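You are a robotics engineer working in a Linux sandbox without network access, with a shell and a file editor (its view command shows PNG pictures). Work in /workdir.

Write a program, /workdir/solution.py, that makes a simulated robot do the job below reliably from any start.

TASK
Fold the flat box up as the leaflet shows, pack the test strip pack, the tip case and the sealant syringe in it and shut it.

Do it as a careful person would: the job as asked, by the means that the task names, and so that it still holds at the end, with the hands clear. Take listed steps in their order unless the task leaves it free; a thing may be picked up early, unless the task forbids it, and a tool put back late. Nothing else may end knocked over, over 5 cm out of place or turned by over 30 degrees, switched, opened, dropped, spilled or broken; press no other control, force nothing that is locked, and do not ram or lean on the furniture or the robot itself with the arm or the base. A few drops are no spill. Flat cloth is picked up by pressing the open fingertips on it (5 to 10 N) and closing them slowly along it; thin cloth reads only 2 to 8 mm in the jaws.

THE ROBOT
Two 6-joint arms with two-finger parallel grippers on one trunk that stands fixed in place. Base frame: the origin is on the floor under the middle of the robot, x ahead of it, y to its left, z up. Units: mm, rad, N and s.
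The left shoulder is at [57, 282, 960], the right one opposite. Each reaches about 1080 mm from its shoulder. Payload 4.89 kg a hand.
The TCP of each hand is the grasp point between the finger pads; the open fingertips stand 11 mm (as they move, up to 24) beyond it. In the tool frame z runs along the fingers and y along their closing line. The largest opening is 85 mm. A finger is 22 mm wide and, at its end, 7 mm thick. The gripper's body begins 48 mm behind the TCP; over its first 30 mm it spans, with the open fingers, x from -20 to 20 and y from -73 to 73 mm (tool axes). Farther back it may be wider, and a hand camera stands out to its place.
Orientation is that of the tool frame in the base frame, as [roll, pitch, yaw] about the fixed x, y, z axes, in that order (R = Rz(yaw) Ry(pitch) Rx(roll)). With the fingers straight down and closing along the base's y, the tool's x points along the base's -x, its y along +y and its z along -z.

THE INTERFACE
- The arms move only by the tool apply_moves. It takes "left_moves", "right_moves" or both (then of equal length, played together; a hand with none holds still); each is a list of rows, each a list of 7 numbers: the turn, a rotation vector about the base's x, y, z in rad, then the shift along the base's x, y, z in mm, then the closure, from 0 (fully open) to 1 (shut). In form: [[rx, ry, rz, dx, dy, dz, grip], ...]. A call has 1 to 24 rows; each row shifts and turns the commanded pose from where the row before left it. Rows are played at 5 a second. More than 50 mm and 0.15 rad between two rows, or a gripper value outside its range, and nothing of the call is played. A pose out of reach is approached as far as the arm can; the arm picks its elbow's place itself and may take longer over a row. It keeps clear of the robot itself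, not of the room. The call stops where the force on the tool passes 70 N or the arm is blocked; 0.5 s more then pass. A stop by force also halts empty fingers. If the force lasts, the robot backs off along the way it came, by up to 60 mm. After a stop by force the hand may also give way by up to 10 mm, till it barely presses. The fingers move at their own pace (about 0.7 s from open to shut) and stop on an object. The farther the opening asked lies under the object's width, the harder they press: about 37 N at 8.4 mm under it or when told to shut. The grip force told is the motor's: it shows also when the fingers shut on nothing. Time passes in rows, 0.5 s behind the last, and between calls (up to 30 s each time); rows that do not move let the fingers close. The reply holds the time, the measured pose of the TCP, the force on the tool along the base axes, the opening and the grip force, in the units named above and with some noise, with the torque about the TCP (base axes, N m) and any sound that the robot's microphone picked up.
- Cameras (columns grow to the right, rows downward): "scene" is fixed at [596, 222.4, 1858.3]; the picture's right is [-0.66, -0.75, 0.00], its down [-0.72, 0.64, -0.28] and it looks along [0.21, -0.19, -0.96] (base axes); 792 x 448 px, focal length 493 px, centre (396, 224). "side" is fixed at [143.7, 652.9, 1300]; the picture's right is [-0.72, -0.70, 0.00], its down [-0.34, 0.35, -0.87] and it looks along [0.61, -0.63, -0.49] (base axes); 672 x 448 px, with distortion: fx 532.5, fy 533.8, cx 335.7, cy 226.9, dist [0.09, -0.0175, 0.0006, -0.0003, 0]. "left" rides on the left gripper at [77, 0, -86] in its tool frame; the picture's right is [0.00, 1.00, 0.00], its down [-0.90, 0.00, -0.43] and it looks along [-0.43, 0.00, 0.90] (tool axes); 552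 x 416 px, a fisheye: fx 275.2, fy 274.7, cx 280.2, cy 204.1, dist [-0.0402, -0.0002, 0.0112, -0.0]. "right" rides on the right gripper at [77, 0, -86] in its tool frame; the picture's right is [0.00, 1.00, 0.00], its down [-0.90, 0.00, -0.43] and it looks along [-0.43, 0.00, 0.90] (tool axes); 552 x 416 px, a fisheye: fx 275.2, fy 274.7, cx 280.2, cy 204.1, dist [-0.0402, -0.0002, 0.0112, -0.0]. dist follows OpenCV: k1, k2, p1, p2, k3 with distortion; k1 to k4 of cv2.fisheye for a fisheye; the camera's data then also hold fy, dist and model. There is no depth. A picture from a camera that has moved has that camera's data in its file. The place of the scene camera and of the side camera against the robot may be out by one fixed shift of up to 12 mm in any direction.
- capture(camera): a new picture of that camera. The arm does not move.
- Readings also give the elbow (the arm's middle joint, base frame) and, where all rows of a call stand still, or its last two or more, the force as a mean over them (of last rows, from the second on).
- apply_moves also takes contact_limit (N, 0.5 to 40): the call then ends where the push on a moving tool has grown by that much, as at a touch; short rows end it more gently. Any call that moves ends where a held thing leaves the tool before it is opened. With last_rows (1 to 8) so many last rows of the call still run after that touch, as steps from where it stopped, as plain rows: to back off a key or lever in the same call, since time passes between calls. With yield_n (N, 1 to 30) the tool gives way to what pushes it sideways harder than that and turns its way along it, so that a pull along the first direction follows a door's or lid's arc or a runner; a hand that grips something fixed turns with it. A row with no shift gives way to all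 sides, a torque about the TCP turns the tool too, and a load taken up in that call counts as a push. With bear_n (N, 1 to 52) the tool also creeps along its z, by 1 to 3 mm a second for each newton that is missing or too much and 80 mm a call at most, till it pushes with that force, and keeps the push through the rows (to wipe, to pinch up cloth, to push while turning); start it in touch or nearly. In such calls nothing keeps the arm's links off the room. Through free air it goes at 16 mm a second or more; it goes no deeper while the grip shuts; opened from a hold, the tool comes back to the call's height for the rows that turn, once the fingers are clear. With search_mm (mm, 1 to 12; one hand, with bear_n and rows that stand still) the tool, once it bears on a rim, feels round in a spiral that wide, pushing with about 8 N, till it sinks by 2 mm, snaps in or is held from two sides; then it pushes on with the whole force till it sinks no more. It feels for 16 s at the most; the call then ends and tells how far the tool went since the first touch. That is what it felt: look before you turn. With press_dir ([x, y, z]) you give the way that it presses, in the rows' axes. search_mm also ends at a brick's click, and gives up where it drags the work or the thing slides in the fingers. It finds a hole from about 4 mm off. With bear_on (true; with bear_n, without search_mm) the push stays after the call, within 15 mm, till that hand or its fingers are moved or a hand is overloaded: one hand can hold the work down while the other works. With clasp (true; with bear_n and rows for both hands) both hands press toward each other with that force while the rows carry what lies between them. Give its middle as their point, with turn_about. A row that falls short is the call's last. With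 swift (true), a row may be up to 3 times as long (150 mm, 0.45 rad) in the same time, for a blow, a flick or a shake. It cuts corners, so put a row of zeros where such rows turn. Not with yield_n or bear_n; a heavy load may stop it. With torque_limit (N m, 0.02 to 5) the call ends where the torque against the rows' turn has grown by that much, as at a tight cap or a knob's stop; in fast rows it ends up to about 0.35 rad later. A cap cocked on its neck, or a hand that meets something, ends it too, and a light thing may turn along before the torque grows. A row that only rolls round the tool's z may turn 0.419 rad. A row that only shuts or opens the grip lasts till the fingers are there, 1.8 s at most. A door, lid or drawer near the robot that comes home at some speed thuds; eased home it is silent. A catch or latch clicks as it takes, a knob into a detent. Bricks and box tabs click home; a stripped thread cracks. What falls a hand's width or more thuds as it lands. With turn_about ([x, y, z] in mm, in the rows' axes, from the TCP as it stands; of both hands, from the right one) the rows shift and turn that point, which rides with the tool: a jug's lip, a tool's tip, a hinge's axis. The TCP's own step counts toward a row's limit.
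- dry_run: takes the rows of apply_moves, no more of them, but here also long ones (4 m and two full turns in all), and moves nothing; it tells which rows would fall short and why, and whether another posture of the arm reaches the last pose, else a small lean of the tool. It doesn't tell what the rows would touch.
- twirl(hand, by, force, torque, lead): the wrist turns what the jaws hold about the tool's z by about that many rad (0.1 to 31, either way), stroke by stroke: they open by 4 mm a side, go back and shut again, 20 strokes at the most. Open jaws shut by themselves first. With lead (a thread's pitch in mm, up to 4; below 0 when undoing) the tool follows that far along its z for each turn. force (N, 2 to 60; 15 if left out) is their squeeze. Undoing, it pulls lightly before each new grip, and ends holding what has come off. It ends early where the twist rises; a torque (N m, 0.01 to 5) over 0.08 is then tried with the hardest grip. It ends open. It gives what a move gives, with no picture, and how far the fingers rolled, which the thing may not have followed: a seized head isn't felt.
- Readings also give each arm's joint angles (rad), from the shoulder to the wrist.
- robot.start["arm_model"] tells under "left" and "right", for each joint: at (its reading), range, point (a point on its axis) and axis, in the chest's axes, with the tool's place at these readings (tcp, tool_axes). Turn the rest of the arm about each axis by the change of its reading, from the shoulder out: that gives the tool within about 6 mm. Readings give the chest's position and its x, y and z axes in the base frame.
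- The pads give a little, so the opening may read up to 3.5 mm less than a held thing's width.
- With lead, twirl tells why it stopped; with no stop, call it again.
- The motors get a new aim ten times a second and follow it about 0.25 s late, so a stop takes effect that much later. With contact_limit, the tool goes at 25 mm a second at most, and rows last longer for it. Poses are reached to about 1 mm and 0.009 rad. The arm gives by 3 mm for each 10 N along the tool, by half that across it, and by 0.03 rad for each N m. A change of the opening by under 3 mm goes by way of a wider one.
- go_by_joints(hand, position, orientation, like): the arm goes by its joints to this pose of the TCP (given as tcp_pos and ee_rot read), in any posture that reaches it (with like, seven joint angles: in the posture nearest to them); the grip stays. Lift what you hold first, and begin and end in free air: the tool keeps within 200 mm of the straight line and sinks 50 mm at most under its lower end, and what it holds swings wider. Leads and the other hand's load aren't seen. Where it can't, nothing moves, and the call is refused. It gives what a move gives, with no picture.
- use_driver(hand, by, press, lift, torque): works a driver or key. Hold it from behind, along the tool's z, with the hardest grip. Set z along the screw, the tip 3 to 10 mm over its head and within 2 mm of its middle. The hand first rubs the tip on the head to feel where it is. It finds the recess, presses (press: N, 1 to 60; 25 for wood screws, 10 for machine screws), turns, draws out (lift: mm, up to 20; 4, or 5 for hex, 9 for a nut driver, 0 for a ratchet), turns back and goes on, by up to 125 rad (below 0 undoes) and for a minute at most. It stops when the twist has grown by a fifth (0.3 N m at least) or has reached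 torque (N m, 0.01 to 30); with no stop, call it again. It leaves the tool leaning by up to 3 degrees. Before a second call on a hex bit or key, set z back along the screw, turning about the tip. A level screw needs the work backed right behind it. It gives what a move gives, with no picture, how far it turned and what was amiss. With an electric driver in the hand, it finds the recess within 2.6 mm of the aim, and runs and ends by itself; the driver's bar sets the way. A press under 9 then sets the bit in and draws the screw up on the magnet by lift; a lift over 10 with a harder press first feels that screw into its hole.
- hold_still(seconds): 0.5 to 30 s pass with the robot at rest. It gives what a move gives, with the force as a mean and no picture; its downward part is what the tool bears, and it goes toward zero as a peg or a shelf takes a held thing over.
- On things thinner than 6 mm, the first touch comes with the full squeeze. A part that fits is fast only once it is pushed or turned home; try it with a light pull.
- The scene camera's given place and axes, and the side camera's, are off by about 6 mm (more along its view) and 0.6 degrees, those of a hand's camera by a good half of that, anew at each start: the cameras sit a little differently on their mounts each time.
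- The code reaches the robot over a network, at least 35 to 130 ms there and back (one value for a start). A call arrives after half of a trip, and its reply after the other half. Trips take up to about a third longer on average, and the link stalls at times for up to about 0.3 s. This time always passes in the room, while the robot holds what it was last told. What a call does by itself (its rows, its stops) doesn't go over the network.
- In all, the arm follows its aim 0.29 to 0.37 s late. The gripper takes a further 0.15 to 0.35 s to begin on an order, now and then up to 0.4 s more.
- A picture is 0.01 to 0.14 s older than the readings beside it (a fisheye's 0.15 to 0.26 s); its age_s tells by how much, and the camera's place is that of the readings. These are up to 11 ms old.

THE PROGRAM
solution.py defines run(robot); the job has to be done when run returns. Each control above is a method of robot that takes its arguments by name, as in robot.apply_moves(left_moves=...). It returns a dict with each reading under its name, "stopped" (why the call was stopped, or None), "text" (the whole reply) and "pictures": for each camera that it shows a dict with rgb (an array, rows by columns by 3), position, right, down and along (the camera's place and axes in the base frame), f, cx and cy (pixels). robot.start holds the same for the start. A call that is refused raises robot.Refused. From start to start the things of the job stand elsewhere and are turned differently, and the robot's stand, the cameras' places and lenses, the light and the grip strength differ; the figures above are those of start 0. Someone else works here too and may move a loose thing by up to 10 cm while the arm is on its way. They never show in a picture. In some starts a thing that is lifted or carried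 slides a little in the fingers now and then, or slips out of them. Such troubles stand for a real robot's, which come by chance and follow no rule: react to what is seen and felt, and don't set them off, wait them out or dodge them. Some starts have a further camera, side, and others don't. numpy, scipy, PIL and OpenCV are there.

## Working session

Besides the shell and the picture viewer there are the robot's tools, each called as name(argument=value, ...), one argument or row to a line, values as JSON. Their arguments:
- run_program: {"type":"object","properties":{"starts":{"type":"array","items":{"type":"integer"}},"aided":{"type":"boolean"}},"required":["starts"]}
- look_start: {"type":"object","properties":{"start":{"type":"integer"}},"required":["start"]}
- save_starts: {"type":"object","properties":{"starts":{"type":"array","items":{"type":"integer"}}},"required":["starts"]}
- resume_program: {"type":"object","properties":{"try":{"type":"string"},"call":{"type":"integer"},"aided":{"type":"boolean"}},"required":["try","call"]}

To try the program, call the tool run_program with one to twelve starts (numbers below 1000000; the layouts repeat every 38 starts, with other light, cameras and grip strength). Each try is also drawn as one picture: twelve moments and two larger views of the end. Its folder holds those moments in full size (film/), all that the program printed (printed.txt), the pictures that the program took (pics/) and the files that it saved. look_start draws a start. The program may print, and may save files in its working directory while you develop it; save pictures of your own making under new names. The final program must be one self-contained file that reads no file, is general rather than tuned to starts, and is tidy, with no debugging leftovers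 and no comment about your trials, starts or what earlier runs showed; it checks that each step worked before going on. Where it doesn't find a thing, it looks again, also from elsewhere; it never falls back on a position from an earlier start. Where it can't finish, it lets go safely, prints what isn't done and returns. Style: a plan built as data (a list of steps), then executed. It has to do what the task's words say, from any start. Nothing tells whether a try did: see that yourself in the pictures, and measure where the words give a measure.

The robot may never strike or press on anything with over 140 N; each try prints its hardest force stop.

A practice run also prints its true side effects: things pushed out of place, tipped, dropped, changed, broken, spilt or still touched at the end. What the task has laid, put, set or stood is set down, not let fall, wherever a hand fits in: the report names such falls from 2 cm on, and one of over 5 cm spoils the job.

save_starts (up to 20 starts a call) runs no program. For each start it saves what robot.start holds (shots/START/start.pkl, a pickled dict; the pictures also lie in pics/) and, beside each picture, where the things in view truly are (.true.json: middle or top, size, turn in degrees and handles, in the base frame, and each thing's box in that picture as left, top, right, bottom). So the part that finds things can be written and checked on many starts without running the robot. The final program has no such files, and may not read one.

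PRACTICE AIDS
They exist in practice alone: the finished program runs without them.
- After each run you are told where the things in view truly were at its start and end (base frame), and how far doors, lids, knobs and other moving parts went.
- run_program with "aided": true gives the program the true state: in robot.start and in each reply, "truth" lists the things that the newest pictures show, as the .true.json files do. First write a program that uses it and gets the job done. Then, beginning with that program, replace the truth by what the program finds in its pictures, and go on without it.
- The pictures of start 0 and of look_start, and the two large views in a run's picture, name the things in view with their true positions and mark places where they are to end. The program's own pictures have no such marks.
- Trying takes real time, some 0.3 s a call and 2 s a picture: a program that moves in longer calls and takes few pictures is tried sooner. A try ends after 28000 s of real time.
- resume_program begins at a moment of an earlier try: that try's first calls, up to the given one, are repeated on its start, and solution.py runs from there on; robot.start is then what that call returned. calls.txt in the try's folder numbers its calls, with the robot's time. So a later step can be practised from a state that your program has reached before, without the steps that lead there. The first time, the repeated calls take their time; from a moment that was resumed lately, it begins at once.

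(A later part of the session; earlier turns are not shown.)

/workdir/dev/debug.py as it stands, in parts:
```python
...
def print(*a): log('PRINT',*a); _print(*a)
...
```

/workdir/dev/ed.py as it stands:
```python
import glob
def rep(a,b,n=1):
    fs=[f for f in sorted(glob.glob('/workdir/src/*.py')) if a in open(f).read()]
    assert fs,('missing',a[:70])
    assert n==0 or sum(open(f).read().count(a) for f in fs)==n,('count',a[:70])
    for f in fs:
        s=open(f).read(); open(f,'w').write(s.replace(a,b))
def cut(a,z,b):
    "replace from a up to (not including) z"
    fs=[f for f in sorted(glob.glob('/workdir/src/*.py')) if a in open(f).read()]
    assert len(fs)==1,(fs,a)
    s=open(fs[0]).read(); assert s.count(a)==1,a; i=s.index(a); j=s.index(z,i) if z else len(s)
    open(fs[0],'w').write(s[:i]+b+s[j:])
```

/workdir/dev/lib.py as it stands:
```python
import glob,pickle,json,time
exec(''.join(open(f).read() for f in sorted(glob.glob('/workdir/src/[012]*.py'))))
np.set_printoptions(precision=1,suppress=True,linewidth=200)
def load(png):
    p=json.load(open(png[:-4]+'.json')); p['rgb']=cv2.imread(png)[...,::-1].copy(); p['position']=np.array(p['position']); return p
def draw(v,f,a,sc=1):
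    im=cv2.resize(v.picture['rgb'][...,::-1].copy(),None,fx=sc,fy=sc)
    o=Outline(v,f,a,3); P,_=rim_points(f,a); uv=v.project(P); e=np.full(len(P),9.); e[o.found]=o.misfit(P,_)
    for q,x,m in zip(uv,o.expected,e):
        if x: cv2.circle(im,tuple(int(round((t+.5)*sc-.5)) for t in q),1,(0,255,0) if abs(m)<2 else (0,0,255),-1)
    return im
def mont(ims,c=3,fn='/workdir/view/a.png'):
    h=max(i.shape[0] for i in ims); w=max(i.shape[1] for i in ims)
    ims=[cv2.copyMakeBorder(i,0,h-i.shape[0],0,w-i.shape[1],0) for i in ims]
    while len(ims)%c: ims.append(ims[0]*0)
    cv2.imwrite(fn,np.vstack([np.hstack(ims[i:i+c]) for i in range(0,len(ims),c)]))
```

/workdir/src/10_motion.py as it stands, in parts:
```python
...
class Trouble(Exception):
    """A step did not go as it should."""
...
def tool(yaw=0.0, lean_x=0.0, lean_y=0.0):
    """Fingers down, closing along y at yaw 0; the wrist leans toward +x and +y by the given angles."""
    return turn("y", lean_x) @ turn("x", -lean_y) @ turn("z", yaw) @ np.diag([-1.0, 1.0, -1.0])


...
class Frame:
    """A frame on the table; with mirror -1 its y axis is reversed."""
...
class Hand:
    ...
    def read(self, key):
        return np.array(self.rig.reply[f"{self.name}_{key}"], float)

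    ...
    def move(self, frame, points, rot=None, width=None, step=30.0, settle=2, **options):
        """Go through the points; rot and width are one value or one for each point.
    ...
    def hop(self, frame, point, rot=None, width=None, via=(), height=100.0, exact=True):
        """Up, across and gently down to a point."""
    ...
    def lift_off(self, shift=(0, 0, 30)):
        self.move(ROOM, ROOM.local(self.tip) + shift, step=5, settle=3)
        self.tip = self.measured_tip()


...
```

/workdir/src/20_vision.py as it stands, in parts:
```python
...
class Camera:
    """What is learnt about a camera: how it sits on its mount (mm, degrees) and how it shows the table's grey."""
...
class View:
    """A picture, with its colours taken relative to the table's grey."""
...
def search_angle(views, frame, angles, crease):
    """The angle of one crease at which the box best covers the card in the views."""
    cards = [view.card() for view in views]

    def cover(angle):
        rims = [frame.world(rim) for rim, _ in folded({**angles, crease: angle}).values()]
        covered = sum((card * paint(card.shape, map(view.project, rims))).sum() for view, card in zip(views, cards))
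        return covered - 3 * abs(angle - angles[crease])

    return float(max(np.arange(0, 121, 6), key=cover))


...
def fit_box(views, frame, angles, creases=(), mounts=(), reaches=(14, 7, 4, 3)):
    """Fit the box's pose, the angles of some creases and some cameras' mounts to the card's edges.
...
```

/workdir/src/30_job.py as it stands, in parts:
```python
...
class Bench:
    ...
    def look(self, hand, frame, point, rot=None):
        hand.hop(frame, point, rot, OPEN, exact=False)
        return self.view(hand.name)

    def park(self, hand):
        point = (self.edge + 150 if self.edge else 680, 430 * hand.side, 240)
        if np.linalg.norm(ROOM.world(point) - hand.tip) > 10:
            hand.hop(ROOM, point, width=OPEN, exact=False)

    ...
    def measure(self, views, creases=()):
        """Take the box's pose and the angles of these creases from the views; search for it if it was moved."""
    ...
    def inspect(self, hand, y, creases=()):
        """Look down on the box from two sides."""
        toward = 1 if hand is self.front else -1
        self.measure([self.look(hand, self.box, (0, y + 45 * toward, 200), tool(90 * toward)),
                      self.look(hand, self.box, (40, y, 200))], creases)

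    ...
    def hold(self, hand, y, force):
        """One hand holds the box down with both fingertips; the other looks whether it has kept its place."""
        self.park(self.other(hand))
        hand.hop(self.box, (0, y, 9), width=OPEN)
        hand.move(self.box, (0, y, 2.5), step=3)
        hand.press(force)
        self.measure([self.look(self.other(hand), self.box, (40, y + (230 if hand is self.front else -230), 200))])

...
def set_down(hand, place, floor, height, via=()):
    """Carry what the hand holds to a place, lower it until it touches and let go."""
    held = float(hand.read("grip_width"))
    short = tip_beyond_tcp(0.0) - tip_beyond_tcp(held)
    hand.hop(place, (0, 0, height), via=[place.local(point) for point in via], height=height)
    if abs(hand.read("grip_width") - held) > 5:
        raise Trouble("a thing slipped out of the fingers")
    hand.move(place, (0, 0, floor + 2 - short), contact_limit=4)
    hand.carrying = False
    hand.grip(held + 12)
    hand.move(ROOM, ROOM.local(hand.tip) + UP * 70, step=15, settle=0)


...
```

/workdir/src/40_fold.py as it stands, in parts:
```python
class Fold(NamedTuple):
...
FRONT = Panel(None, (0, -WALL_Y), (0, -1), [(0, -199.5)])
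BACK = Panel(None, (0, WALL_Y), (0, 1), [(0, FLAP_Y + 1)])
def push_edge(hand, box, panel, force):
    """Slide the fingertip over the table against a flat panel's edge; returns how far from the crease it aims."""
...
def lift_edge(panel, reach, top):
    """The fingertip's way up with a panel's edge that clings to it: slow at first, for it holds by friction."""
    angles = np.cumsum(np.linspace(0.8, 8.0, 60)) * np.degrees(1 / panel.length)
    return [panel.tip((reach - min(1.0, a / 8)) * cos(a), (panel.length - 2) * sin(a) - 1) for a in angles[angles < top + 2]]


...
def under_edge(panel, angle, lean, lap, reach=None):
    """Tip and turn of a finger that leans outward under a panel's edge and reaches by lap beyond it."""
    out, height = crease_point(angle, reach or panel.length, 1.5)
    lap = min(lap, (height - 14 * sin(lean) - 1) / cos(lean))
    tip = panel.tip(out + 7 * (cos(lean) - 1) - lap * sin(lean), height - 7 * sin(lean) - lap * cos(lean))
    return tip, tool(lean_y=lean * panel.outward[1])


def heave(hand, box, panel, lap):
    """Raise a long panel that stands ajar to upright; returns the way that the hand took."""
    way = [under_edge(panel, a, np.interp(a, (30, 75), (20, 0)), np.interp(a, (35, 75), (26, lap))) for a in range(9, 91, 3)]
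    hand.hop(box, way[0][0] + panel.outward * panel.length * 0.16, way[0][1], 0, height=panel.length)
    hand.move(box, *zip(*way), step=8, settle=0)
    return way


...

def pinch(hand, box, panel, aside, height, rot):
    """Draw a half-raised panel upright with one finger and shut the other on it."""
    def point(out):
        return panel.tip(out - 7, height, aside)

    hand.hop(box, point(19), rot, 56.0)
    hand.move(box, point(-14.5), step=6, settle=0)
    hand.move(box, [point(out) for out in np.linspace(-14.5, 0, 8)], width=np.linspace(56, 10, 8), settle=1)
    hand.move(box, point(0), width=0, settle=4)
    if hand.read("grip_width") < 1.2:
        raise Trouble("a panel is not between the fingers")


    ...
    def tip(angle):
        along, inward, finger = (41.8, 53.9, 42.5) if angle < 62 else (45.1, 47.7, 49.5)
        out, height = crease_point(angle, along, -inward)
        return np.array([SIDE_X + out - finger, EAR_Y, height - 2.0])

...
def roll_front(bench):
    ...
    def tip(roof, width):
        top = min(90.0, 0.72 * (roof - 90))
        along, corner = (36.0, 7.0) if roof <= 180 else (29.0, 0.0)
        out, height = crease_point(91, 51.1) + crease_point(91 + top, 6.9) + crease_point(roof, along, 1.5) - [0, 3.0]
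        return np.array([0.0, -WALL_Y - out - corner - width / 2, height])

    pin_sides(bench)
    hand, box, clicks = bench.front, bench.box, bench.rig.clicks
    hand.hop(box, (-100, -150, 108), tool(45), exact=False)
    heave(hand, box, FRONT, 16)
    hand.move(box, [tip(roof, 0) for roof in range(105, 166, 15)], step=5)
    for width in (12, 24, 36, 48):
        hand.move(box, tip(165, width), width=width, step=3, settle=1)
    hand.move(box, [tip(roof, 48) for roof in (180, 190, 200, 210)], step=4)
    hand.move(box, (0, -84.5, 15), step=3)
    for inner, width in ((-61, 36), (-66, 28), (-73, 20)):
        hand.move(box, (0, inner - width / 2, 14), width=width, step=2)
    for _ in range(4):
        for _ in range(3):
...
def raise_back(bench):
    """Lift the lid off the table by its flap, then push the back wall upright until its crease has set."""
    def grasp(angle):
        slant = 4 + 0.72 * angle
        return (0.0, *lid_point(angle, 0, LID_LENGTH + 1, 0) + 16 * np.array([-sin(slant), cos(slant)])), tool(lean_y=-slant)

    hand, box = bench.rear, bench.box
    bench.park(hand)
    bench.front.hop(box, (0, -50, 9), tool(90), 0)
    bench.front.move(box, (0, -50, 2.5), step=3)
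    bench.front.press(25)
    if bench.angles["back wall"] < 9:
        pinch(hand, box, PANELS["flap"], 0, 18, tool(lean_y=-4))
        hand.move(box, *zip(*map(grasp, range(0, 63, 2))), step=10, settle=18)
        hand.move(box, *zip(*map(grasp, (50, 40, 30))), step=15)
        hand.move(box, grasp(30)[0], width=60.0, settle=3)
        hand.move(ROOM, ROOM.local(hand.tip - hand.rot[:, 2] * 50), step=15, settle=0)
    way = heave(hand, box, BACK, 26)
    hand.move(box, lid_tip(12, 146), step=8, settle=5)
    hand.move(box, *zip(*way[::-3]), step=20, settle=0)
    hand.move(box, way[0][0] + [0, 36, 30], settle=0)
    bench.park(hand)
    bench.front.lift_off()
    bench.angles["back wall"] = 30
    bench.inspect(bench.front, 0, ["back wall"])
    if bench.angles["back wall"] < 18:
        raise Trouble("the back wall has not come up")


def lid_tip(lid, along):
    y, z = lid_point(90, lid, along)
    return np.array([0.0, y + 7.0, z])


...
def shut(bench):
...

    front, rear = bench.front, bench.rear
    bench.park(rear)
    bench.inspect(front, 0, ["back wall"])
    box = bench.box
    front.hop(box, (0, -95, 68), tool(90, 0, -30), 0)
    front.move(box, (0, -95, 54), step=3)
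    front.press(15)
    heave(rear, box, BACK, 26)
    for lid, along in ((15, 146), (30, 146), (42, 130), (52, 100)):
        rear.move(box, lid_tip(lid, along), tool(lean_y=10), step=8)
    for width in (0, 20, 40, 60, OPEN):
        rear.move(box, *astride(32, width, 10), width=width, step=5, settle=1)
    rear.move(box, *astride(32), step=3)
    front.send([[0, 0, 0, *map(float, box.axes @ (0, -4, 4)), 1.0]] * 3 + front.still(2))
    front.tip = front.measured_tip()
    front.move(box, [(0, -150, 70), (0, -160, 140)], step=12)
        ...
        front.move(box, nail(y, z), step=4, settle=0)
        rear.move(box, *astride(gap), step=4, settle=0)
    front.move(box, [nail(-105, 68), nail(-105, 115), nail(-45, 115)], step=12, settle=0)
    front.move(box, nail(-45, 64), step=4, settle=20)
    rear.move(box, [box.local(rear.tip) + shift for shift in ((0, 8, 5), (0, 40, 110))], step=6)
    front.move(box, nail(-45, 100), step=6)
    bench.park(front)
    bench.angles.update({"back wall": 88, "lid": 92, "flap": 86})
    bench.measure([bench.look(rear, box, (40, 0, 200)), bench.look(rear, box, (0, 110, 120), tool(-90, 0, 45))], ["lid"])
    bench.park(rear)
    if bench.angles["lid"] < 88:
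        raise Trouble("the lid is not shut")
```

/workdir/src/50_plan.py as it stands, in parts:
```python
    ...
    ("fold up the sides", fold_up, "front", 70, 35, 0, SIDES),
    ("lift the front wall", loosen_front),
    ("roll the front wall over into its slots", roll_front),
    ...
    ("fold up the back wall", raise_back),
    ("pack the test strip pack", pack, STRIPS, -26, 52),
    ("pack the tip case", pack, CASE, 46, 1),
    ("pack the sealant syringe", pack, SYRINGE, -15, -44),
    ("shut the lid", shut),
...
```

resume_program(
  try="038_start0",
  call=215,
  aided=true,
)

```text
start 0: the program ran to its end; ended at 1013 s after 192 calls; force stops 0; side effects: none; picture: runs/039_start0/film.png
truly, at the start (base frame, mm): flat box middle [811.0, -83.0, 741.0], turned 23.0 degrees; test strip pack middle [710.0, 434.0, 749.0], turned -3.0 degrees; flat box inside top [810.0, -81.0, 743.0], turned 23.0 degrees; tip case middle [921.0, -321.0, 750.0], turned 173.0 degrees; sealant syringe middle [808.0, -438.0, 750.0], turned -47.0 degrees; flat box lid flap middle [677.0, 226.0, 741.0], turned to 0.0 degrees (shut 90.0, open 0.0); flat box right lid wing middle [821.0, 175.0, 741.0], turned to 0.0 degrees (shut 90.0, open 0.0); flat box lid middle [720.0, 128.0, 741.0], turned to 0.0 degrees (shut 90.0, open 0.0); flat box left lid wing middle [616.0, 86.0, 741.0], turned to 0.0 degrees (shut 90.0, open 0.0); flat box back wall middle [764.0, 25.0, 741.0], turned to -0.0 degrees (shut 90.0, open 0.0); flat box right back ear middle [877.0, 73.0, 741.0], turned to 0.0 degrees (shut 90.0, open 0.0); flat box left front ear middle [745.0, -239.0, 741.0], turned to -0.0 degrees (shut 90.0, open 0.0); flat box left side middle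 [699.0, -131.0, 741.0], turned to 0.0 degrees (shut 90.0, open 0.0); flat box left back ear middle [653.0, -24.0, 741.0], turned to 0.0 degrees (shut 90.0, open 0.0); flat box right side middle [923.0, -34.0, 741.0], turned to 0.0 degrees (shut 90.0, open 0.0)
truly, at the end (base frame, mm): flat box middle [715.0, -81.0, 741.0], turned 0.0 degrees; test strip pack middle [710.0, 434.0, 749.0], turned -3.0 degrees; flat box inside top [715.0, -79.0, 743.0], turned 0.0 degrees; tip case middle [921.0, -321.0, 750.0], turned 173.0 degrees; sealant syringe middle [808.0, -438.0, 750.0], turned -47.0 degrees; flat box lid flap middle [715.0, 234.0, 818.0], turned to 56.2 degrees (shut 90.0, open 0.0); flat box wall top middle [714.0, -170.0, 793.0], turned to 86.8 degrees (shut 90.0, open 0.0); flat box front wall middle [714.0, -173.0, 767.0], turned to 89.4 degrees (shut 90.0, open 0.0); flat box right front ear middle [782.0, -170.0, 768.0], turned to 89.6 degrees (shut 90.0, open 0.0); flat box inner wall middle [714.0, -166.0, 768.0], turned to 92.4 degrees (shut 90.0, open 0.0); flat box right lid wing middle [807.0, 142.0, 797.0], turned to 90.5 degrees (shut 90.0, open 0.0); flat box left front ear middle [647.0, -169.0, 768.0], turned to 89.6 degrees (shut 90.0, open 0.0); flat box lid middle [715.0, 144.0, 777.0], turned to -1.3 degrees (shut 90.0, open 0.0); flat box left lid wing middle [623.0, 142.0, 797.0], turned to 90.7 degrees (shut 90.0, open 0.0); flat box right side middle [812.0, -81.0, 767.0], turned to 88.9 degrees (shut 90.0, open 0.0); flat box left side middle [618.0, -81.0, 767.0], turned to 88.9 degrees (shut 90.0, open 0.0)
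truly, parts that move: flat box lid flap turns from 90 (shut) to 0 (open) degrees: 0 at the start, 0 to 103.6 on the way, 56.2 at the end; flat box right lid wing turns from 90 (shut) to 0 (open) degrees: 0 at the start, -0.1 to 156.5 on the way, 90.5 at the end; flat box lid turns from 90 (shut) to 0 (open) degrees: 0 at the start, -1.3 to 11.7 on the way, -1.3 at the end; flat box left lid wing turns from 90 (shut) to 0 (open) degrees: 0 at the start, -0.1 to 156.8 on the way, 90.7 at the end; flat box back wall turns from 90 (shut) to 0 (open) degrees: -0 at the start, -0.3 to 18.4 on the way, 15.7 at the end; flat box right back ear turns from 90 (shut) to 0 (open) degrees: 0 at the start, 0 to 154.9 on the way, 89.7 at the end; flat box left front ear turns from 90 (shut) to 0 (open) degrees: -0 at the start, -0 to 156.2 on the way, 89.6 at the end; flat box left side turns from 90 (shut) to 0 (open) degrees: 0 at the start, 0 to 92 on the way, 88.9 at the end
fold up the back wall: the back wall has not come up
Not done: fold up the back wall; pack the test strip pack; pack the tip case; pack the sealant syringe; shut the lid
```

```bash
cd /workdir && W=200 dev/sm 039
```

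```text
== /workdir/runs/039_start0 16:30
STEP 5 lift the front wall call 215 edge 604.5
FIT#225 718.8 -82.1 -0.3 q0.90  true (718, -82, 741, 0, 0)
FIT#242 716.4 -80.6 -0.3 q0.98 {'front wall': 19} true (716, -80, 741, 0, 0)
STEP 6 roll the front wall over into its slots call 242 edge 604.5
FIT#253 716.8 -79.0 -0.4 q0.81  true (716, -80, 741, 0, 0)
#298 729s r 1,-86,54 F -3,-0,20 w0 WT=87 IW=92 !! heard: click, click
FIT#310 718.2 -80.5 -0.2 q0.98 {'near side': 90, 'far side': 91, 'front wall': 90} true (718, -80, 741, 0, 0)
STEP 7 fold up the lid's wings and flap call 310 edge 604.5
FIT#318 717.5 -77.0 -0.1 q0.86  true (718, -80, 741, 0, 0)
FIT#364 715.4 -78.3 0.2 q0.99 {'near wing': 92, 'far wing': 92, 'flap': 56} true (716, -80, 742, 0, 0)
STEP 8 fold up the back wall call 364 edge 604.5
FIT#400 715.2 -82.0 -0.1 q0.98 {'back wall': 14} true (715, -81, 741, 0, 0)
PRINT fold up the back wall: the back wall has not come up
PRINT Not done: fold up the back wall; pack the test strip pack; pack the tip case; pack the sealant syringe; shut the lid
```

```bash
cd /workdir && ls runs | tail -3; dev/rg 039 365 400
```

```text
037_start0
038_start0
039_start0
#365 900s l 43,250,239 F -0,-0,-0 w85 
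#366 902s l 41,508,239 F 1,-0,0 w85 
#367 906s r -0,-50,100 F -0,0,1 w0 
#368 911s r -0,-50,10 F -0,0,-0 w0 
#369 913s r -0,-50,3 F 1,1,-0 w0 
#370 915s r -0,-50,2 F -8,-3,26 w0 box=(716,-80,741,0,0) 
#371 916s r -0,-50,2 F -1,2,25 w0 
#372 919s l -0,334,100 F 0,-0,-1 w56 
#373 923s l -0,335,18 F -1,0,1 w56 
#374 925s l 0,301,17 F -0,2,1 w57 FL=72 
#375 928s l -0,315,18 F -0,1,1 w9 FL=85 
#376 930s l -0,313,18 F -1,-2,1 w2 FL=93 
#377 935s l -1,237,174 F 0,-3,-4 w2 FL=78 LID=11 
#378 941s l -1,185,209 F 2,-3,-5 w2 box=(716,-79,742,0,0) FL=74 
#379 942s l -1,185,209 F 2,-2,-5 w2 
#380 945s l 0,278,128 F 1,-3,-2 w3 box=(716,-80,741,0,0) FL=84 LID=3 
#381 946s l -0,279,128 F 0,-1,0 w61 FL=54 LID=-1 
#382 948s l -0,257,173 F 0,0,-0 w61 
#383 949s l -0,257,225 F 0,-0,-1 w61 BW=18 
#384 952s l -1,347,225 F 0,-0,0 w0 
#385 961s l 0,347,7 F 0,0,0 w0 
#386 962s l -0,348,8 F 1,0,-0 w0 
#387 968s l -1,270,111 F 0,-0,-0 w0 box=(716,-81,741,0,0) FL=62 LID=5 
#388 974s l -1,163,191 F -0,1,0 w0 FL=54 LID=10 
#389 976s l -2,101,201 F 0,0,-1 w0 
#390 979s l -2,69,197 F -0,0,1 w0 LID=12 
#391 984s l -1,313,9 F 1,4,1 w0 FL=104 LID=-1 
#392 985s l -1,348,39 F -1,-0,0 w0 FL=56 
#393 987s l -1,347,241 F 0,0,0 w0 BW=15 
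#394 989s l 40,510,240 F 0,0,0 w85 
#395 992s r -3,-51,19 F -1,1,0 w0 box=(715,-81,741,0,0) 
#396 994s r -3,-51,200 F 0,-0,-0 w0 
#397 996s r -0,45,200 F 1,-0,0 w85 
#398 cap right 
#399 1000s r 40,-0,200 F -0,-0,0 w85 
#400 cap right 
FIT#400 715.2 -82.0 -0.1 q0.98 {'back wall': 14} true (715, -81, 741, 0, 0)
PRINT fold up the back wall: the back wall has not come up
```

```bash
cd /workdir && dev/rg 039 231 235; dev/rg 039 254 304
```

```text
#231 568s r 0,-200,18 F 0,-9,0 w0 IW=6 WT=6 FW=4 
#232 574s r 1,-166,61 F 2,-5,1 w0 IW=13 WT=32 FW=21 
#233 579s r 0,-147,76 F 1,-3,3 w0 WT=34 FW=34 
#234 581s r -1,-225,60 F -0,1,0 w0 IW=1 WT=16 FW=14 
#235 584s l -3,72,13 F -0,-0,-1 w85 box=(716,-80,741,0,0) 
#254 629s r -116,-50,100 F 1,-1,-0 w56 
#255 633s r -118,-50,24 F 1,-0,-0 w56 
#256 634s r -115,-50,24 F 2,-0,-0 w56 
#257 636s r -81,-49,24 F -2,1,1 w57 LS=77 
#258 638s r -96,-50,24 F -2,-1,-0 w10 LS=87 
#259 641s r -97,-50,24 F -5,-1,2 w3 LS=90 
#260 643s l -5,71,13 F -1,-0,0 w85 box=(719,-80,741,0,0) 
#261 644s l -5,71,100 F 0,-0,0 w85 box=(719,-80,742,0,0) 
#262 649s l 35,88,101 F 0,1,-0 w85 
#263 651s l 35,88,78 F 0,0,0 w85 
#264 653s l 36,88,67 F 1,-0,2 w86 box=(719,-80,741,0,0) 
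#265 655s l 26,88,63 F -0,-0,3 w86 RS=60 
#266 657s l 16,88,58 F -0,-0,2 w86 RS=70 
#267 659s l 8,88,53 F -1,0,3 w85 box=(719,-80,742,0,0) RS=78 
#268 661s l -0,88,46 F 0,0,3 w85 box=(718,-80,741,0,0) RBE=91 RS=85 
#269 663s l -0,87,45 F 0,-0,9 w86 box=(718,-80,742,0,0) 
#270 666s r -96,-50,23 F -0,0,0 w30 box=(718,-80,741,0,0) LS=92 RS=89 
#271 667s r -95,-50,108 F 0,0,-1 w30 
#272 670s r -99,-150,108 F 1,-0,-1 w30 RS=92 
#273 672s r 1,-218,108 F -0,-0,1 w0 
#274 678s r 1,-217,3 F -0,0,0 w0 
#275 679s r -0,-219,3 F 0,-0,-0 w0 
#276 684s r -1,-134,87 F 2,-2,-0 w0 box=(718,-80,750,0,5) IW=7 WT=28 BW=5 LBE=93 RBE=94 FW=51 
#277 686s r -1,-101,94 F 0,-0,0 w0 box=(718,-80,749,0,5) WT=25 FW=75 
#278 690s r -0,-57,70 F 2,0,6 w0 box=(718,-68,741,0,0) IW=11 WT=49 BW=0 LBE=101 FW=90 RBE=102 
#279 692s r -0,-64,69 F -1,-2,4 w12 WT=51 
#280 693s r -0,-70,69 F 1,-1,6 w24 
#281 694s r -1,-75,70 F -1,-1,4 w36 IW=9 
#282 696s r -0,-81,69 F -0,-0,4 w48 
#283 699s r -1,-80,43 F -2,1,8 w49 WT=72 IW=50 
#284 702s r -0,-83,17 F -0,3,4 w49 WT=98 IW=59 
#285 703s r -1,-79,15 F 1,2,3 w37 box=(718,-69,741,0,0) IW=61 
#286 705s r -1,-79,15 F 1,5,2 w28 box=(718,-73,741,0,0) LBE=97 RBE=98 
#287 706s r -1,-81,15 F 0,5,4 w23 box=(718,-78,741,0,0) LBE=91 RBE=92 
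#288 709s r -1,-87,16 F -1,-2,4 w21 box=(718,-83,741,0,0) IW=72 WT=90 LBE=86 RBE=88 
#289 711s r -0,-89,16 F -1,-5,8 w16 IW=94 WT=76 
#290 713s r -0,-89,16 F -1,-4,4 w16 box=(718,-82,741,0,0) IW=96 
#291 715s r -1,-89,15 F -1,-3,4 w9 box=(718,-80,741,0,0) IW=109 WT=72 LBE=88 RBE=91 
#292 719s r -1,-88,15 F 1,-0,1 w30 IW=103 WT=76 
#293 720s r -1,-88,76 F 0,0,0 w30 
#294 722s r -1,-88,76 F 1,0,-1 w0 
#295 724s r -1,-88,65 F -0,-0,-0 w0 
#296 725s r -0,-87,63 F 0,-0,0 w0 
#297 727s r 1,-87,55 F 0,-1,2 w0 WT=80 IW=100 
#298 729s r 1,-86,54 F -3,-0,20 w0 WT=87 IW=92 !! heard: click, click
#299 730s r 1,-86,54 F -0,-1,20 w0 
#300 733s r -1,-87,75 F 0,-0,-0 w0 
#301 734s l -0,88,45 F 0,-0,4 w86 LS=90 RS=89 !! stopped in row 5 (left hand): the held thing left the tool; the commanded pose is now the m
#302 736s l -0,88,45 F 0,-0,4 w86 
#303 738s l -1,87,73 F 1,0,-1 w85 
#304 740s l 0,87,240 F 1,-0,-0 w85 
```

```bash
cd /workdir && python3 - <<'E'
exec(open('dev/ed.py').read())
cut('def heave(hand, box, panel, lap):','def pinch','''def heave(hand, box, panel, first, laps):
    """Raise a long panel that stands ajar by more than the first angle to upright."""
    way = [under_edge(panel, a, np.interp(a, (30, 75), (20, 0)), np.interp(a, (50, 90), laps)) for a in range(first, 91, 3)]
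    hand.hop(box, way[0][0] + panel.outward * panel.length * 0.16, way[0][1], 0, height=panel.length)
    hand.move(box, *zip(*way), step=8, settle=0)


def raise_front(bench):
    """Lift the front wall off the table, get a finger under it and push it upright until its crease has set."""
    hand = bench.front
    for attempt in range(4):
        bench.hold(bench.rear, 90, 35)
        if bench.angles["front wall"] < 12:
            hand.hop(bench.box, FRONT.tip(FRONT.length + 6, 9), width=0)
            reach = push_edge(hand, bench.box, FRONT, 10 + attempt)
            hand.move(bench.box, lift_edge(FRONT, reach, 9), step=10, settle=0)
            way = [under_edge(FRONT, a, np.interp(a, (10, 22, 45, 85), (0, 35, 35, 0)), np.interp(a, (18, 36), (1.5, 16)),
                              np.interp(a, (18, 30), (reach - 1, FRONT.length))) for a in range(12, 91, 2)]
            hand.move(bench.box, *zip(*way), step=5, settle=0)
        else:
            heave(hand, bench.box, FRONT, 9, (20, 16))
        hand.move(bench.box, FRONT.tip(-14, 88), step=5, settle=20)
        hand.move(bench.box, FRONT.tip(FRONT.length, 88), step=15, settle=0)
        bench.rear.lift_off()
        bench.park(bench.rear)
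        bench.angles.update({"front wall": 48, "wall top": 16})
        bench.inspect(hand, 0, ["front wall"])
        if bench.angles["front wall"] > 36:
            return
        bench.angles["wall top"] = 0
    raise Trouble("the front wall does not come off the table")


''')
rep('heave(hand, box, FRONT, 16)','heave(hand, box, FRONT, 30, (12, 17))')
rep('''for roof in range(105, 166, 15)], step=5)''','''for roof in range(105, 166, 15)], step=1.5)''')
rep('''    way = heave(hand, box, BACK, 26)
    hand.move(box, lid_tip(12, 146), step=8, settle=5)
    hand.move(box, *zip(*way[::-3]), step=20, settle=0)
    hand.move(box, way[0][0] + [0, 36, 30], settle=0)
''','''    heave(hand, box, BACK, 9, (26, 26))
    hand.move(box, lid_tip(12, 146), step=8, settle=10)
    hand.move(box, [(0, 190, 185), (0, 330, 185)], step=12, settle=0)
''')
rep('heave(rear, box, BACK, 26)','heave(rear, box, BACK, 9, (26, 26))')
rep('("lift the front wall", loosen_front)','("fold up the front wall", raise_front)')
E
X='TRIES=1' dev/mk 039 8
```

```text
/workdir/runs/039_start0 call 364
```

resume_program(
  try="039_start0",
  call=364,
  aided=true,
)

```text
start 0: the program ran to its end; ended at 1258 s after 153 calls; force stops 0; side effects: none; picture: runs/040_start0/film.png
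truly, at the start (base frame, mm): flat box middle [811.0, -83.0, 741.0], turned 23.0 degrees; test strip pack middle [710.0, 434.0, 749.0], turned -3.0 degrees; flat box inside top [810.0, -81.0, 743.0], turned 23.0 degrees; tip case middle [921.0, -321.0, 750.0], turned 173.0 degrees; sealant syringe middle [808.0, -438.0, 750.0], turned -47.0 degrees; flat box lid flap middle [677.0, 226.0, 741.0], turned to 0.0 degrees (shut 90.0, open 0.0); flat box right lid wing middle [821.0, 175.0, 741.0], turned to 0.0 degrees (shut 90.0, open 0.0); flat box lid middle [720.0, 128.0, 741.0], turned to 0.0 degrees (shut 90.0, open 0.0); flat box left lid wing middle [616.0, 86.0, 741.0], turned to 0.0 degrees (shut 90.0, open 0.0); flat box back wall middle [764.0, 25.0, 741.0], turned to -0.0 degrees (shut 90.0, open 0.0); flat box right back ear middle [877.0, 73.0, 741.0], turned to 0.0 degrees (shut 90.0, open 0.0); flat box left front ear middle [745.0, -239.0, 741.0], turned to -0.0 degrees (shut 90.0, open 0.0); flat box left side middle [699.0, -131.0, 741.0], turned to 0.0 degrees (shut 90.0, open 0.0); flat box left back ear middle [653.0, -24.0, 741.0], turned to 0.0 degrees (shut 90.0, open 0.0); flat box right side middle [923.0, -34.0, 741.0], turned to 0.0 degrees (shut 90.0, open 0.0)
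truly, at the end (base frame, mm): flat box middle [716.0, -87.0, 741.0], turned 0.0 degrees; test strip pack middle [691.0, -35.0, 752.0], turned 0.0 degrees; flat box inside top [716.0, -85.0, 743.0], turned 0.0 degrees; tip case middle [761.0, -85.0, 753.0], turned 180.0 degrees; sealant syringe middle [695.0, -131.0, 753.0], turned -90.0 degrees; flat box wall top middle [715.0, -176.0, 793.0], turned to 86.8 degrees (shut 90.0, open 0.0); flat box front wall middle [715.0, -179.0, 767.0], turned to 89.4 degrees (shut 90.0, open 0.0); flat box right front ear middle [783.0, -176.0, 767.0], turned to 89.6 degrees (shut 90.0, open 0.0); flat box inner wall middle [715.0, -172.0, 768.0], turned to 92.4 degrees (shut 90.0, open 0.0); flat box lid flap middle [715.0, -167.0, 772.0], turned to 87.3 degrees (shut 90.0, open 0.0); flat box left front ear middle [648.0, -175.0, 767.0], turned to 89.6 degrees (shut 90.0, open 0.0); flat box lid middle [716.0, -80.0, 793.0], turned to 92.4 degrees (shut 90.0, open 0.0); flat box right lid wing middle [808.0, -84.0, 773.0], turned to 89.7 degrees (shut 90.0, open 0.0); flat box right side middle [812.0, -87.0, 767.0], turned to 89.3 degrees (shut 90.0, open 0.0); flat box left lid wing middle [624.0, -83.0, 773.0], turned to 89.9 degrees (shut 90.0, open 0.0); flat box left side middle [619.0, -87.0, 767.0], turned to 89.3 degrees (shut 90.0, open 0.0)
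truly, parts that move: flat box lid flap turns from 90 (shut) to 0 (open) degrees: 0 at the start, 0 to 99.3 on the way, 87.3 at the end; flat box right lid wing turns from 90 (shut) to 0 (open) degrees: 0 at the start, 0 to 156.5 on the way, 89.7 at the end; flat box lid turns from 90 (shut) to 0 (open) degrees: 0 at the start, -1.2 to 92.4 on the way, 92.4 at the end; flat box left lid wing turns from 90 (shut) to 0 (open) degrees: 0 at the start, 0 to 156.8 on the way, 89.9 at the end; flat box back wall turns from 90 (shut) to 0 (open) degrees: -0 at the start, -0.3 to 90.5 on the way, 87.5 at the end; flat box right back ear turns from 90 (shut) to 0 (open) degrees: 0 at the start, 0 to 102.3 on the way, 89.6 at the end; flat box left front ear turns from 90 (shut) to 0 (open) degrees: -0 at the start, -0 to 90.3 on the way, 89.6 at the end; flat box left side turns from 90 (shut) to 0 (open) degrees: 0 at the start, 0 to 92 on the way, 89.3 at the end
shut the lid: the lid is not shut
Not done: shut the lid
```

```bash
cd /workdir && W=200 dev/sm 040
```

```text
== /workdir/runs/040_start0 16:46
STEP 8 fold up the back wall call 364 edge 604.5
FIT#399 715.4 -82.0 -0.1 q0.99 {'back wall': 34} true (715, -81, 741, 0, 0)
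STEP 9 pack the test strip pack call 399 edge 604.5
#414 1035s l -26,53,12 F -0,-1,-1 w45 pack=(690,-29,752,0,0) !! stopped in row 4 (left hand): the force on the tool changed by as much as was asked; the commanded pose now lies on the row's line, as f
FIT#420 714.7 -80.5 -0.2 q1.00 {'back wall': 34} true (715, -81, 741, 0, 0)
STEP 10 pack the tip case call 420 edge 604.5
#436 1077s r 47,1,7 F 0,-0,1 w44 case=(761,-80,753,180,0) !! stopped in row 4 (right hand): the force on the tool changed by as much as was asked; the commanded pose now lies on the row's line, as far
FIT#442 715.6 -82.0 -0.2 q0.99 {'back wall': 34} true (715, -81, 741, 0, 0)
STEP 11 pack the sealant syringe call 442 edge 604.5
#454 1113s r -16,-44,8 F 0,1,0 w20 syringe=(695,-125,753,-90,0) !! stopped in row 4 (right hand): the force on the tool changed by as much as was asked; the commanded pose now lies on the row's line, 
FIT#460 715.8 -85.1 -0.1 q0.99 {'back wall': 33} true (715, -84, 741, 0, 0)
STEP 12 shut the lid call 460 edge 604.5
FIT#464 715.8 -85.3 -0.1 q0.98 {'back wall': 33} true (715, -84, 741, 0, 0)
FIT#509 716.1 -85.8 -0.3 q0.64 {'lid': 75} true (716, -87, 741, 0, 0)
PRINT shut the lid: the lid is not shut
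PRINT Not done: shut the lid
```

View /workdir/runs/040_start0/film.png

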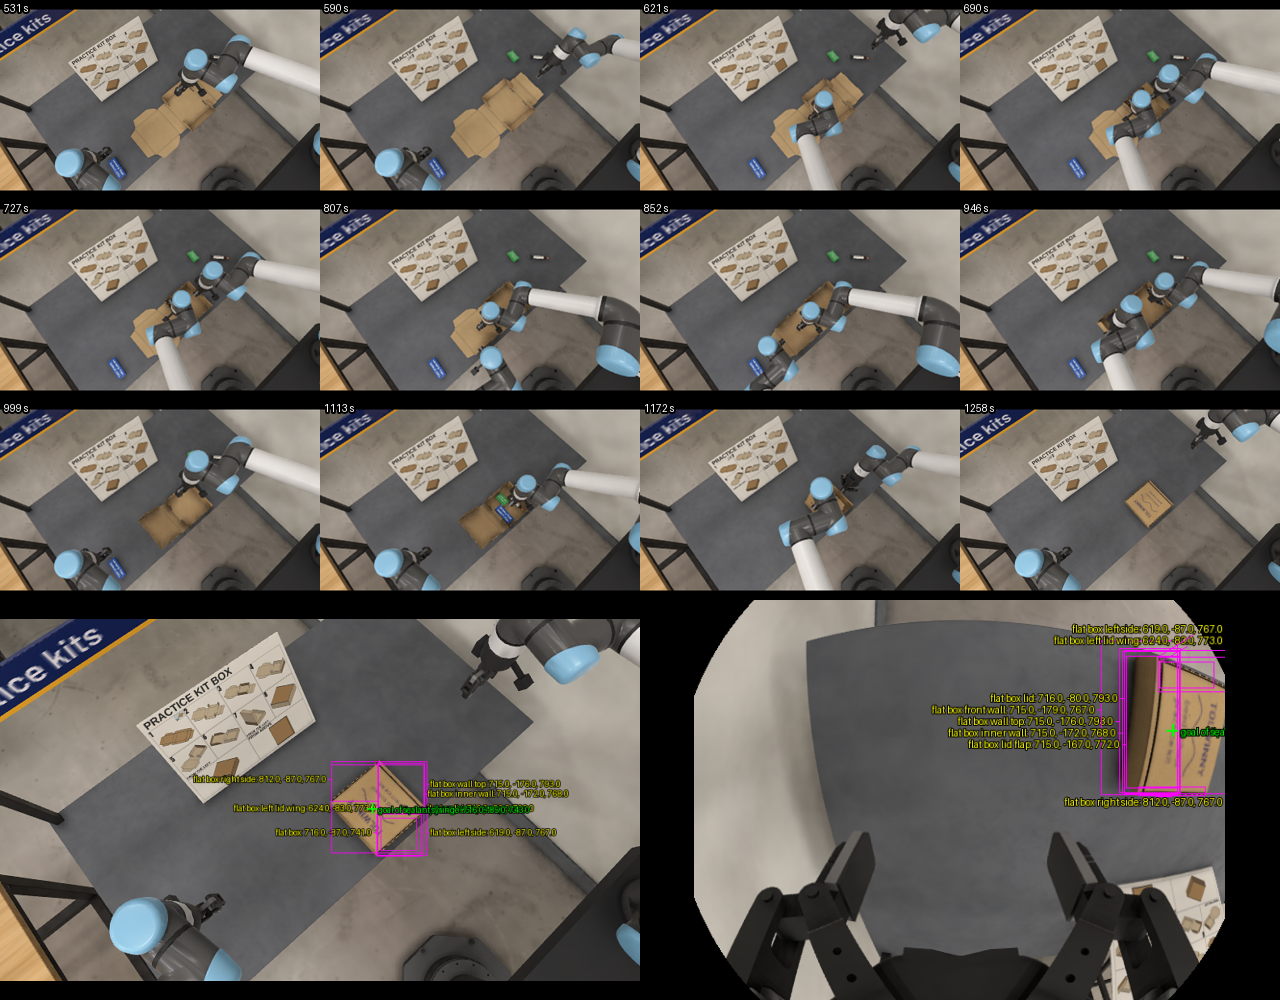

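```bash
cd /workdir; W=110 dev/rg 040 406 417; W=110 dev/rg 040 447 460; W=110 dev/rg 040 465 502
```

```text
#406 cap left 
#407 1016s l -6,517,60 F 1,-0,0 w65 
#408 1019s l -6,517,6 F 1,-0,0 w65 
#409 1020s l -6,517,6 F 0,0,0 w45 pack=(710,435,749,-3,0) 
#410 1022s l -6,517,4 F 0,1,2 w45 
#411 1024s l -6,517,110 F 0,-0,-2 w45 pack=(710,435,856,-3,0) 
#412 1029s l -26,51,111 F -0,-0,-2 w45 pack=(690,-31,856,0,0) 
#413 1030s l -26,52,110 F -0,0,-1 w45 pack=(689,-30,856,0,0) 
#414 1035s l -26,53,12 F -0,-1,-1 w45 pack=(690,-29,752,0,0) !! stopped in row 4 (left hand): the force on the
#415 1036s l -26,53,12 F 0,0,-1 w45 
#416 1038s l -26,53,16 F 0,0,0 w57 
#417 1040s l -27,52,87 F 0,-0,-1 w57 
#447 1097s r 97,-353,59 F 0,1,-0 w41 
#448 1100s r 98,-352,5 F 0,0,0 w41 
#449 1102s r 98,-352,5 F -1,0,-1 w20 syringe=(809,-438,750,-45,0) 
#450 1104s r 98,-352,5 F -0,-0,-0 w20 
#451 1105s r 98,-354,71 F 1,-0,-0 w20 syringe=(809,-440,816,-45,0) 
#452 1108s r -16,-45,73 F -0,0,-1 w20 syringe=(695,-127,817,-90,0) 
#453 1110s r -15,-44,72 F 0,1,0 w20 syringe=(696,-126,817,-90,0) 
#454 1113s r -16,-44,8 F 0,1,0 w20 syringe=(695,-125,753,-90,0) !! stopped in row 4 (right hand): the force on
#455 1114s r -16,-44,8 F 0,-0,1 w20 
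#456 1116s r -16,-44,9 F -1,1,-1 w32 box=(715,-84,741,0,0) pack=(690,-32,752,0,0) case=(761,-82,753,180,0) syr
#457 1118s r -15,-44,79 F -0,-0,1 w32 
#458 1120s r -17,-43,200 F 0,0,0 w32 
#459 1122s r 30,1,200 F 0,0,-0 w85 
#460 cap right 
FIT#460 715.8 -85.1 -0.1 q0.99 {'back wall': 33} true (715, -84, 741, 0, 0)
STEP 12 shut the lid call 460 edge 604.5
#465 1134s r 1,-95,100 F 0,-1,-0 w0 
#466 1136s r 2,-95,68 F -0,-0,1 w0 
#467 1138s r -0,-95,68 F -0,-0,0 w0 
#468 1140s r -1,-95,54 F 1,-0,0 w0 
#469 1142s r -0,-95,50 F -3,-2,14 w0 
#470 1143s r -0,-96,50 F -1,-0,14 w0 
#471 1146s l -0,348,226 F -0,-1,1 w0 
#472 1155s l -1,348,8 F -0,-1,0 w0 
#473 1156s l -0,348,9 F 0,-1,1 w0 syringe=(695,-128,753,-90,0) 
#474 1162s l -0,271,110 F -1,0,0 w0 
#475 1168s l -0,164,191 F -0,0,0 w0 LID=4 
#476 1170s l 0,101,201 F 1,1,0 w0 LID=6 
#477 1172s l 1,63,194 F 1,1,1 w0 LID=15 
#478 1175s l -0,27,181 F -0,1,0 w0 LID=29 
#479 1177s l 1,13,151 F 1,-0,1 w0 LID=40 
#480 1179s l 1,21,116 F 0,0,1 w0 LID=50 BW=90 
#481 1182s l 0,39,88 F 1,1,2 w0 LID=58 
#482 1183s l 0,47,81 F 1,1,3 w20 LID=62 LBE=90 
#483 1184s l 0,54,74 F -1,1,3 w41 
#484 1185s l 0,61,68 F 0,-0,4 w62 LID=58 
#485 1187s l -0,71,58 F -1,1,0 w85 
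#486 1189s l 0,63,61 F -0,1,1 w85 
#487 1190s r -2,-108,54 F -1,1,-0 w0 syringe=(695,-129,753,-90,0) 
#488 1193s r 0,-160,141 F -0,0,0 w0 
#489 1195s l 1,58,56 F 1,1,2 w85 box=(715,-85,741,0,0) pack=(690,-33,752,0,0) case=(761,-83,753,180,0) LID=67 
#490 1201s r 0,-102,102 F 0,1,1 w0 
#491 1203s r 0,-85,85 F 1,-4,2 w0 FL=90 BW=86 LID=74 
#492 1205s r 0,-85,77 F 0,-3,1 w0 FL=95 LID=76 
#493 1206s l 1,58,53 F 0,6,1 w85 
#494 1207s r 0,-85,68 F -0,-4,1 w0 FL=99 LID=79 
#495 1208s l 1,56,52 F 1,4,1 w85 box=(716,-86,741,0,0) case=(761,-84,753,180,0) syringe=(695,-130,753,-90,0) 
#496 1209s r 0,-87,62 F 0,-2,0 w0 box=(715,-86,741,0,0) FL=97 LID=81 
#497 1210s l 1,55,50 F -1,5,4 w86 box=(716,-86,741,0,0) pack=(691,-34,752,0,0) 
#498 1213s r -0,-55,110 F -0,0,1 w0 box=(716,-87,741,0,0) pack=(691,-35,752,0,0) case=(761,-85,753,180,0) syri
#499 1219s r 0,-55,60 F 2,1,1 w0 BW=88 FL=87 LID=92 
#500 1221s r -0,-55,59 F 0,0,1 w0 
#501 1227s l 0,94,158 F -0,-1,-0 w85 
#502 1229s r -0,-55,96 F 0,-0,0 w0 
```

```bash
cd /workdir && cat >> dev/lib.py <<'E'
def fitfile(run,n):
    vs,f,a,c=pickle.load(open(glob.glob(f'/workdir/runs/{run}*/fit{n}.pkl')[0],'rb')); V=[]
    for p,m,g in vs:
        k=Camera(); k.mount[:]=m; k.grey=g; V.append(View(p,k))
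    return V,Frame(*f),a,c
E
cat > dev/fit <<'E'
#!/usr/bin/env python3
# fit RUN N [crease=angle ...]: redo a saved fit and draw it to view/a.png
import sys
exec(open('/workdir/dev/lib.py').read())
V,f,a,c=fitfile(*sys.argv[1:3])
for s in sys.argv[3:]: k,v=s.split('='); a[k]=float(v)
print('in',round(f.x),round(f.y),round(f.yaw,1),{k:round(v) for k,v in a.items()},c)
f,a,q=fit_box(V,f,a,c); print(f.x,f.y,f.yaw,{k:a[k] for k in c},q)
mont([draw(v,f,a) for v in V],len(V) if len(V)<4 else 3)
E
chmod +x dev/fit; dev/fit 040 509 lid=92
```

```text
in 716 -85 -0.1 {'floor': 0, 'front wall': 90, 'wall top': 86, 'inner wall': 94, 'back wall': 88, 'lid': 92, 'flap': 86, 'near side': 90, 'near back ear': 91, 'near front ear': 91, 'near wing': 92, 'far side': 91, 'far back ear': 91, 'far front ear': 90, 'far wing': 92} ['lid']
716.1061819063065 -85.79734139164478 -0.3074901084580704 {'lid': np.float64(75.41190049404487)} 0.6349453978159126
```

View /workdir/view/a.png

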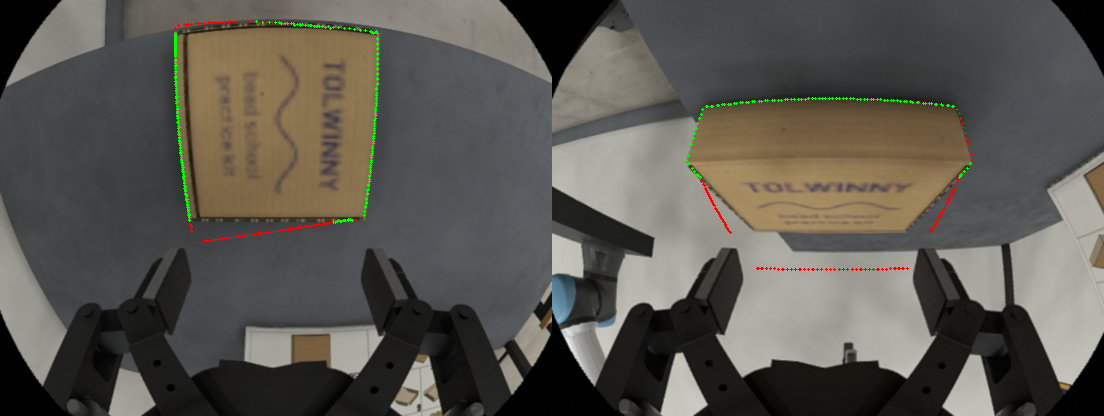

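```bash
cd /workdir && python3 - <<'E'
exec(open('dev/ed.py').read())
rep('''    return float(max(np.arange(0, 121, 6), key=cover))''','''    return float(max(max(np.arange(3, 121, 8), key=cover) + np.arange(-3, 5), key=cover))''')
cut('    bench.measure([bench.look(rear, box, (40, 0, 200))',None,'''    views = [bench.look(rear, box, (40, 0, 200)), bench.look(rear, box, (0, 110, 120), tool(-90, 0, 45))]
    bench.park(rear)
    bench.measure(views)
    bench.angles["lid"] = search_angle(views, bench.box, bench.angles, "lid")
    if bench.angles["lid"] < 89:
        raise Trouble("the lid is not shut")


''')
rep('STRIPS, -26, 52','STRIPS, -26, 54'); rep('CASE, 46, 1','CASE, 47, 3'); rep('SYRINGE, -15, -44','SYRINGE, -20, -40'); rep('held + 12','held + 10')
E
python3 - <<'E'
exec(open('/workdir/dev/lib.py').read())
V,f,a,c=fitfile('040',509); a['lid']=92
f,a,q=fit_box(V,f,a); t=time.time(); print(f.x,f.y,q,search_angle(V,f,a,'lid'),search_angle(V,f,{**a,'lid':60},'lid'),time.time()-t)
E
X='TRIES=1' dev/mk; nproc
```

```text
715.6781227027644 -85.7927835975386 0.9924242424242424 92.0 91.0 0.13886094093322754
2
```

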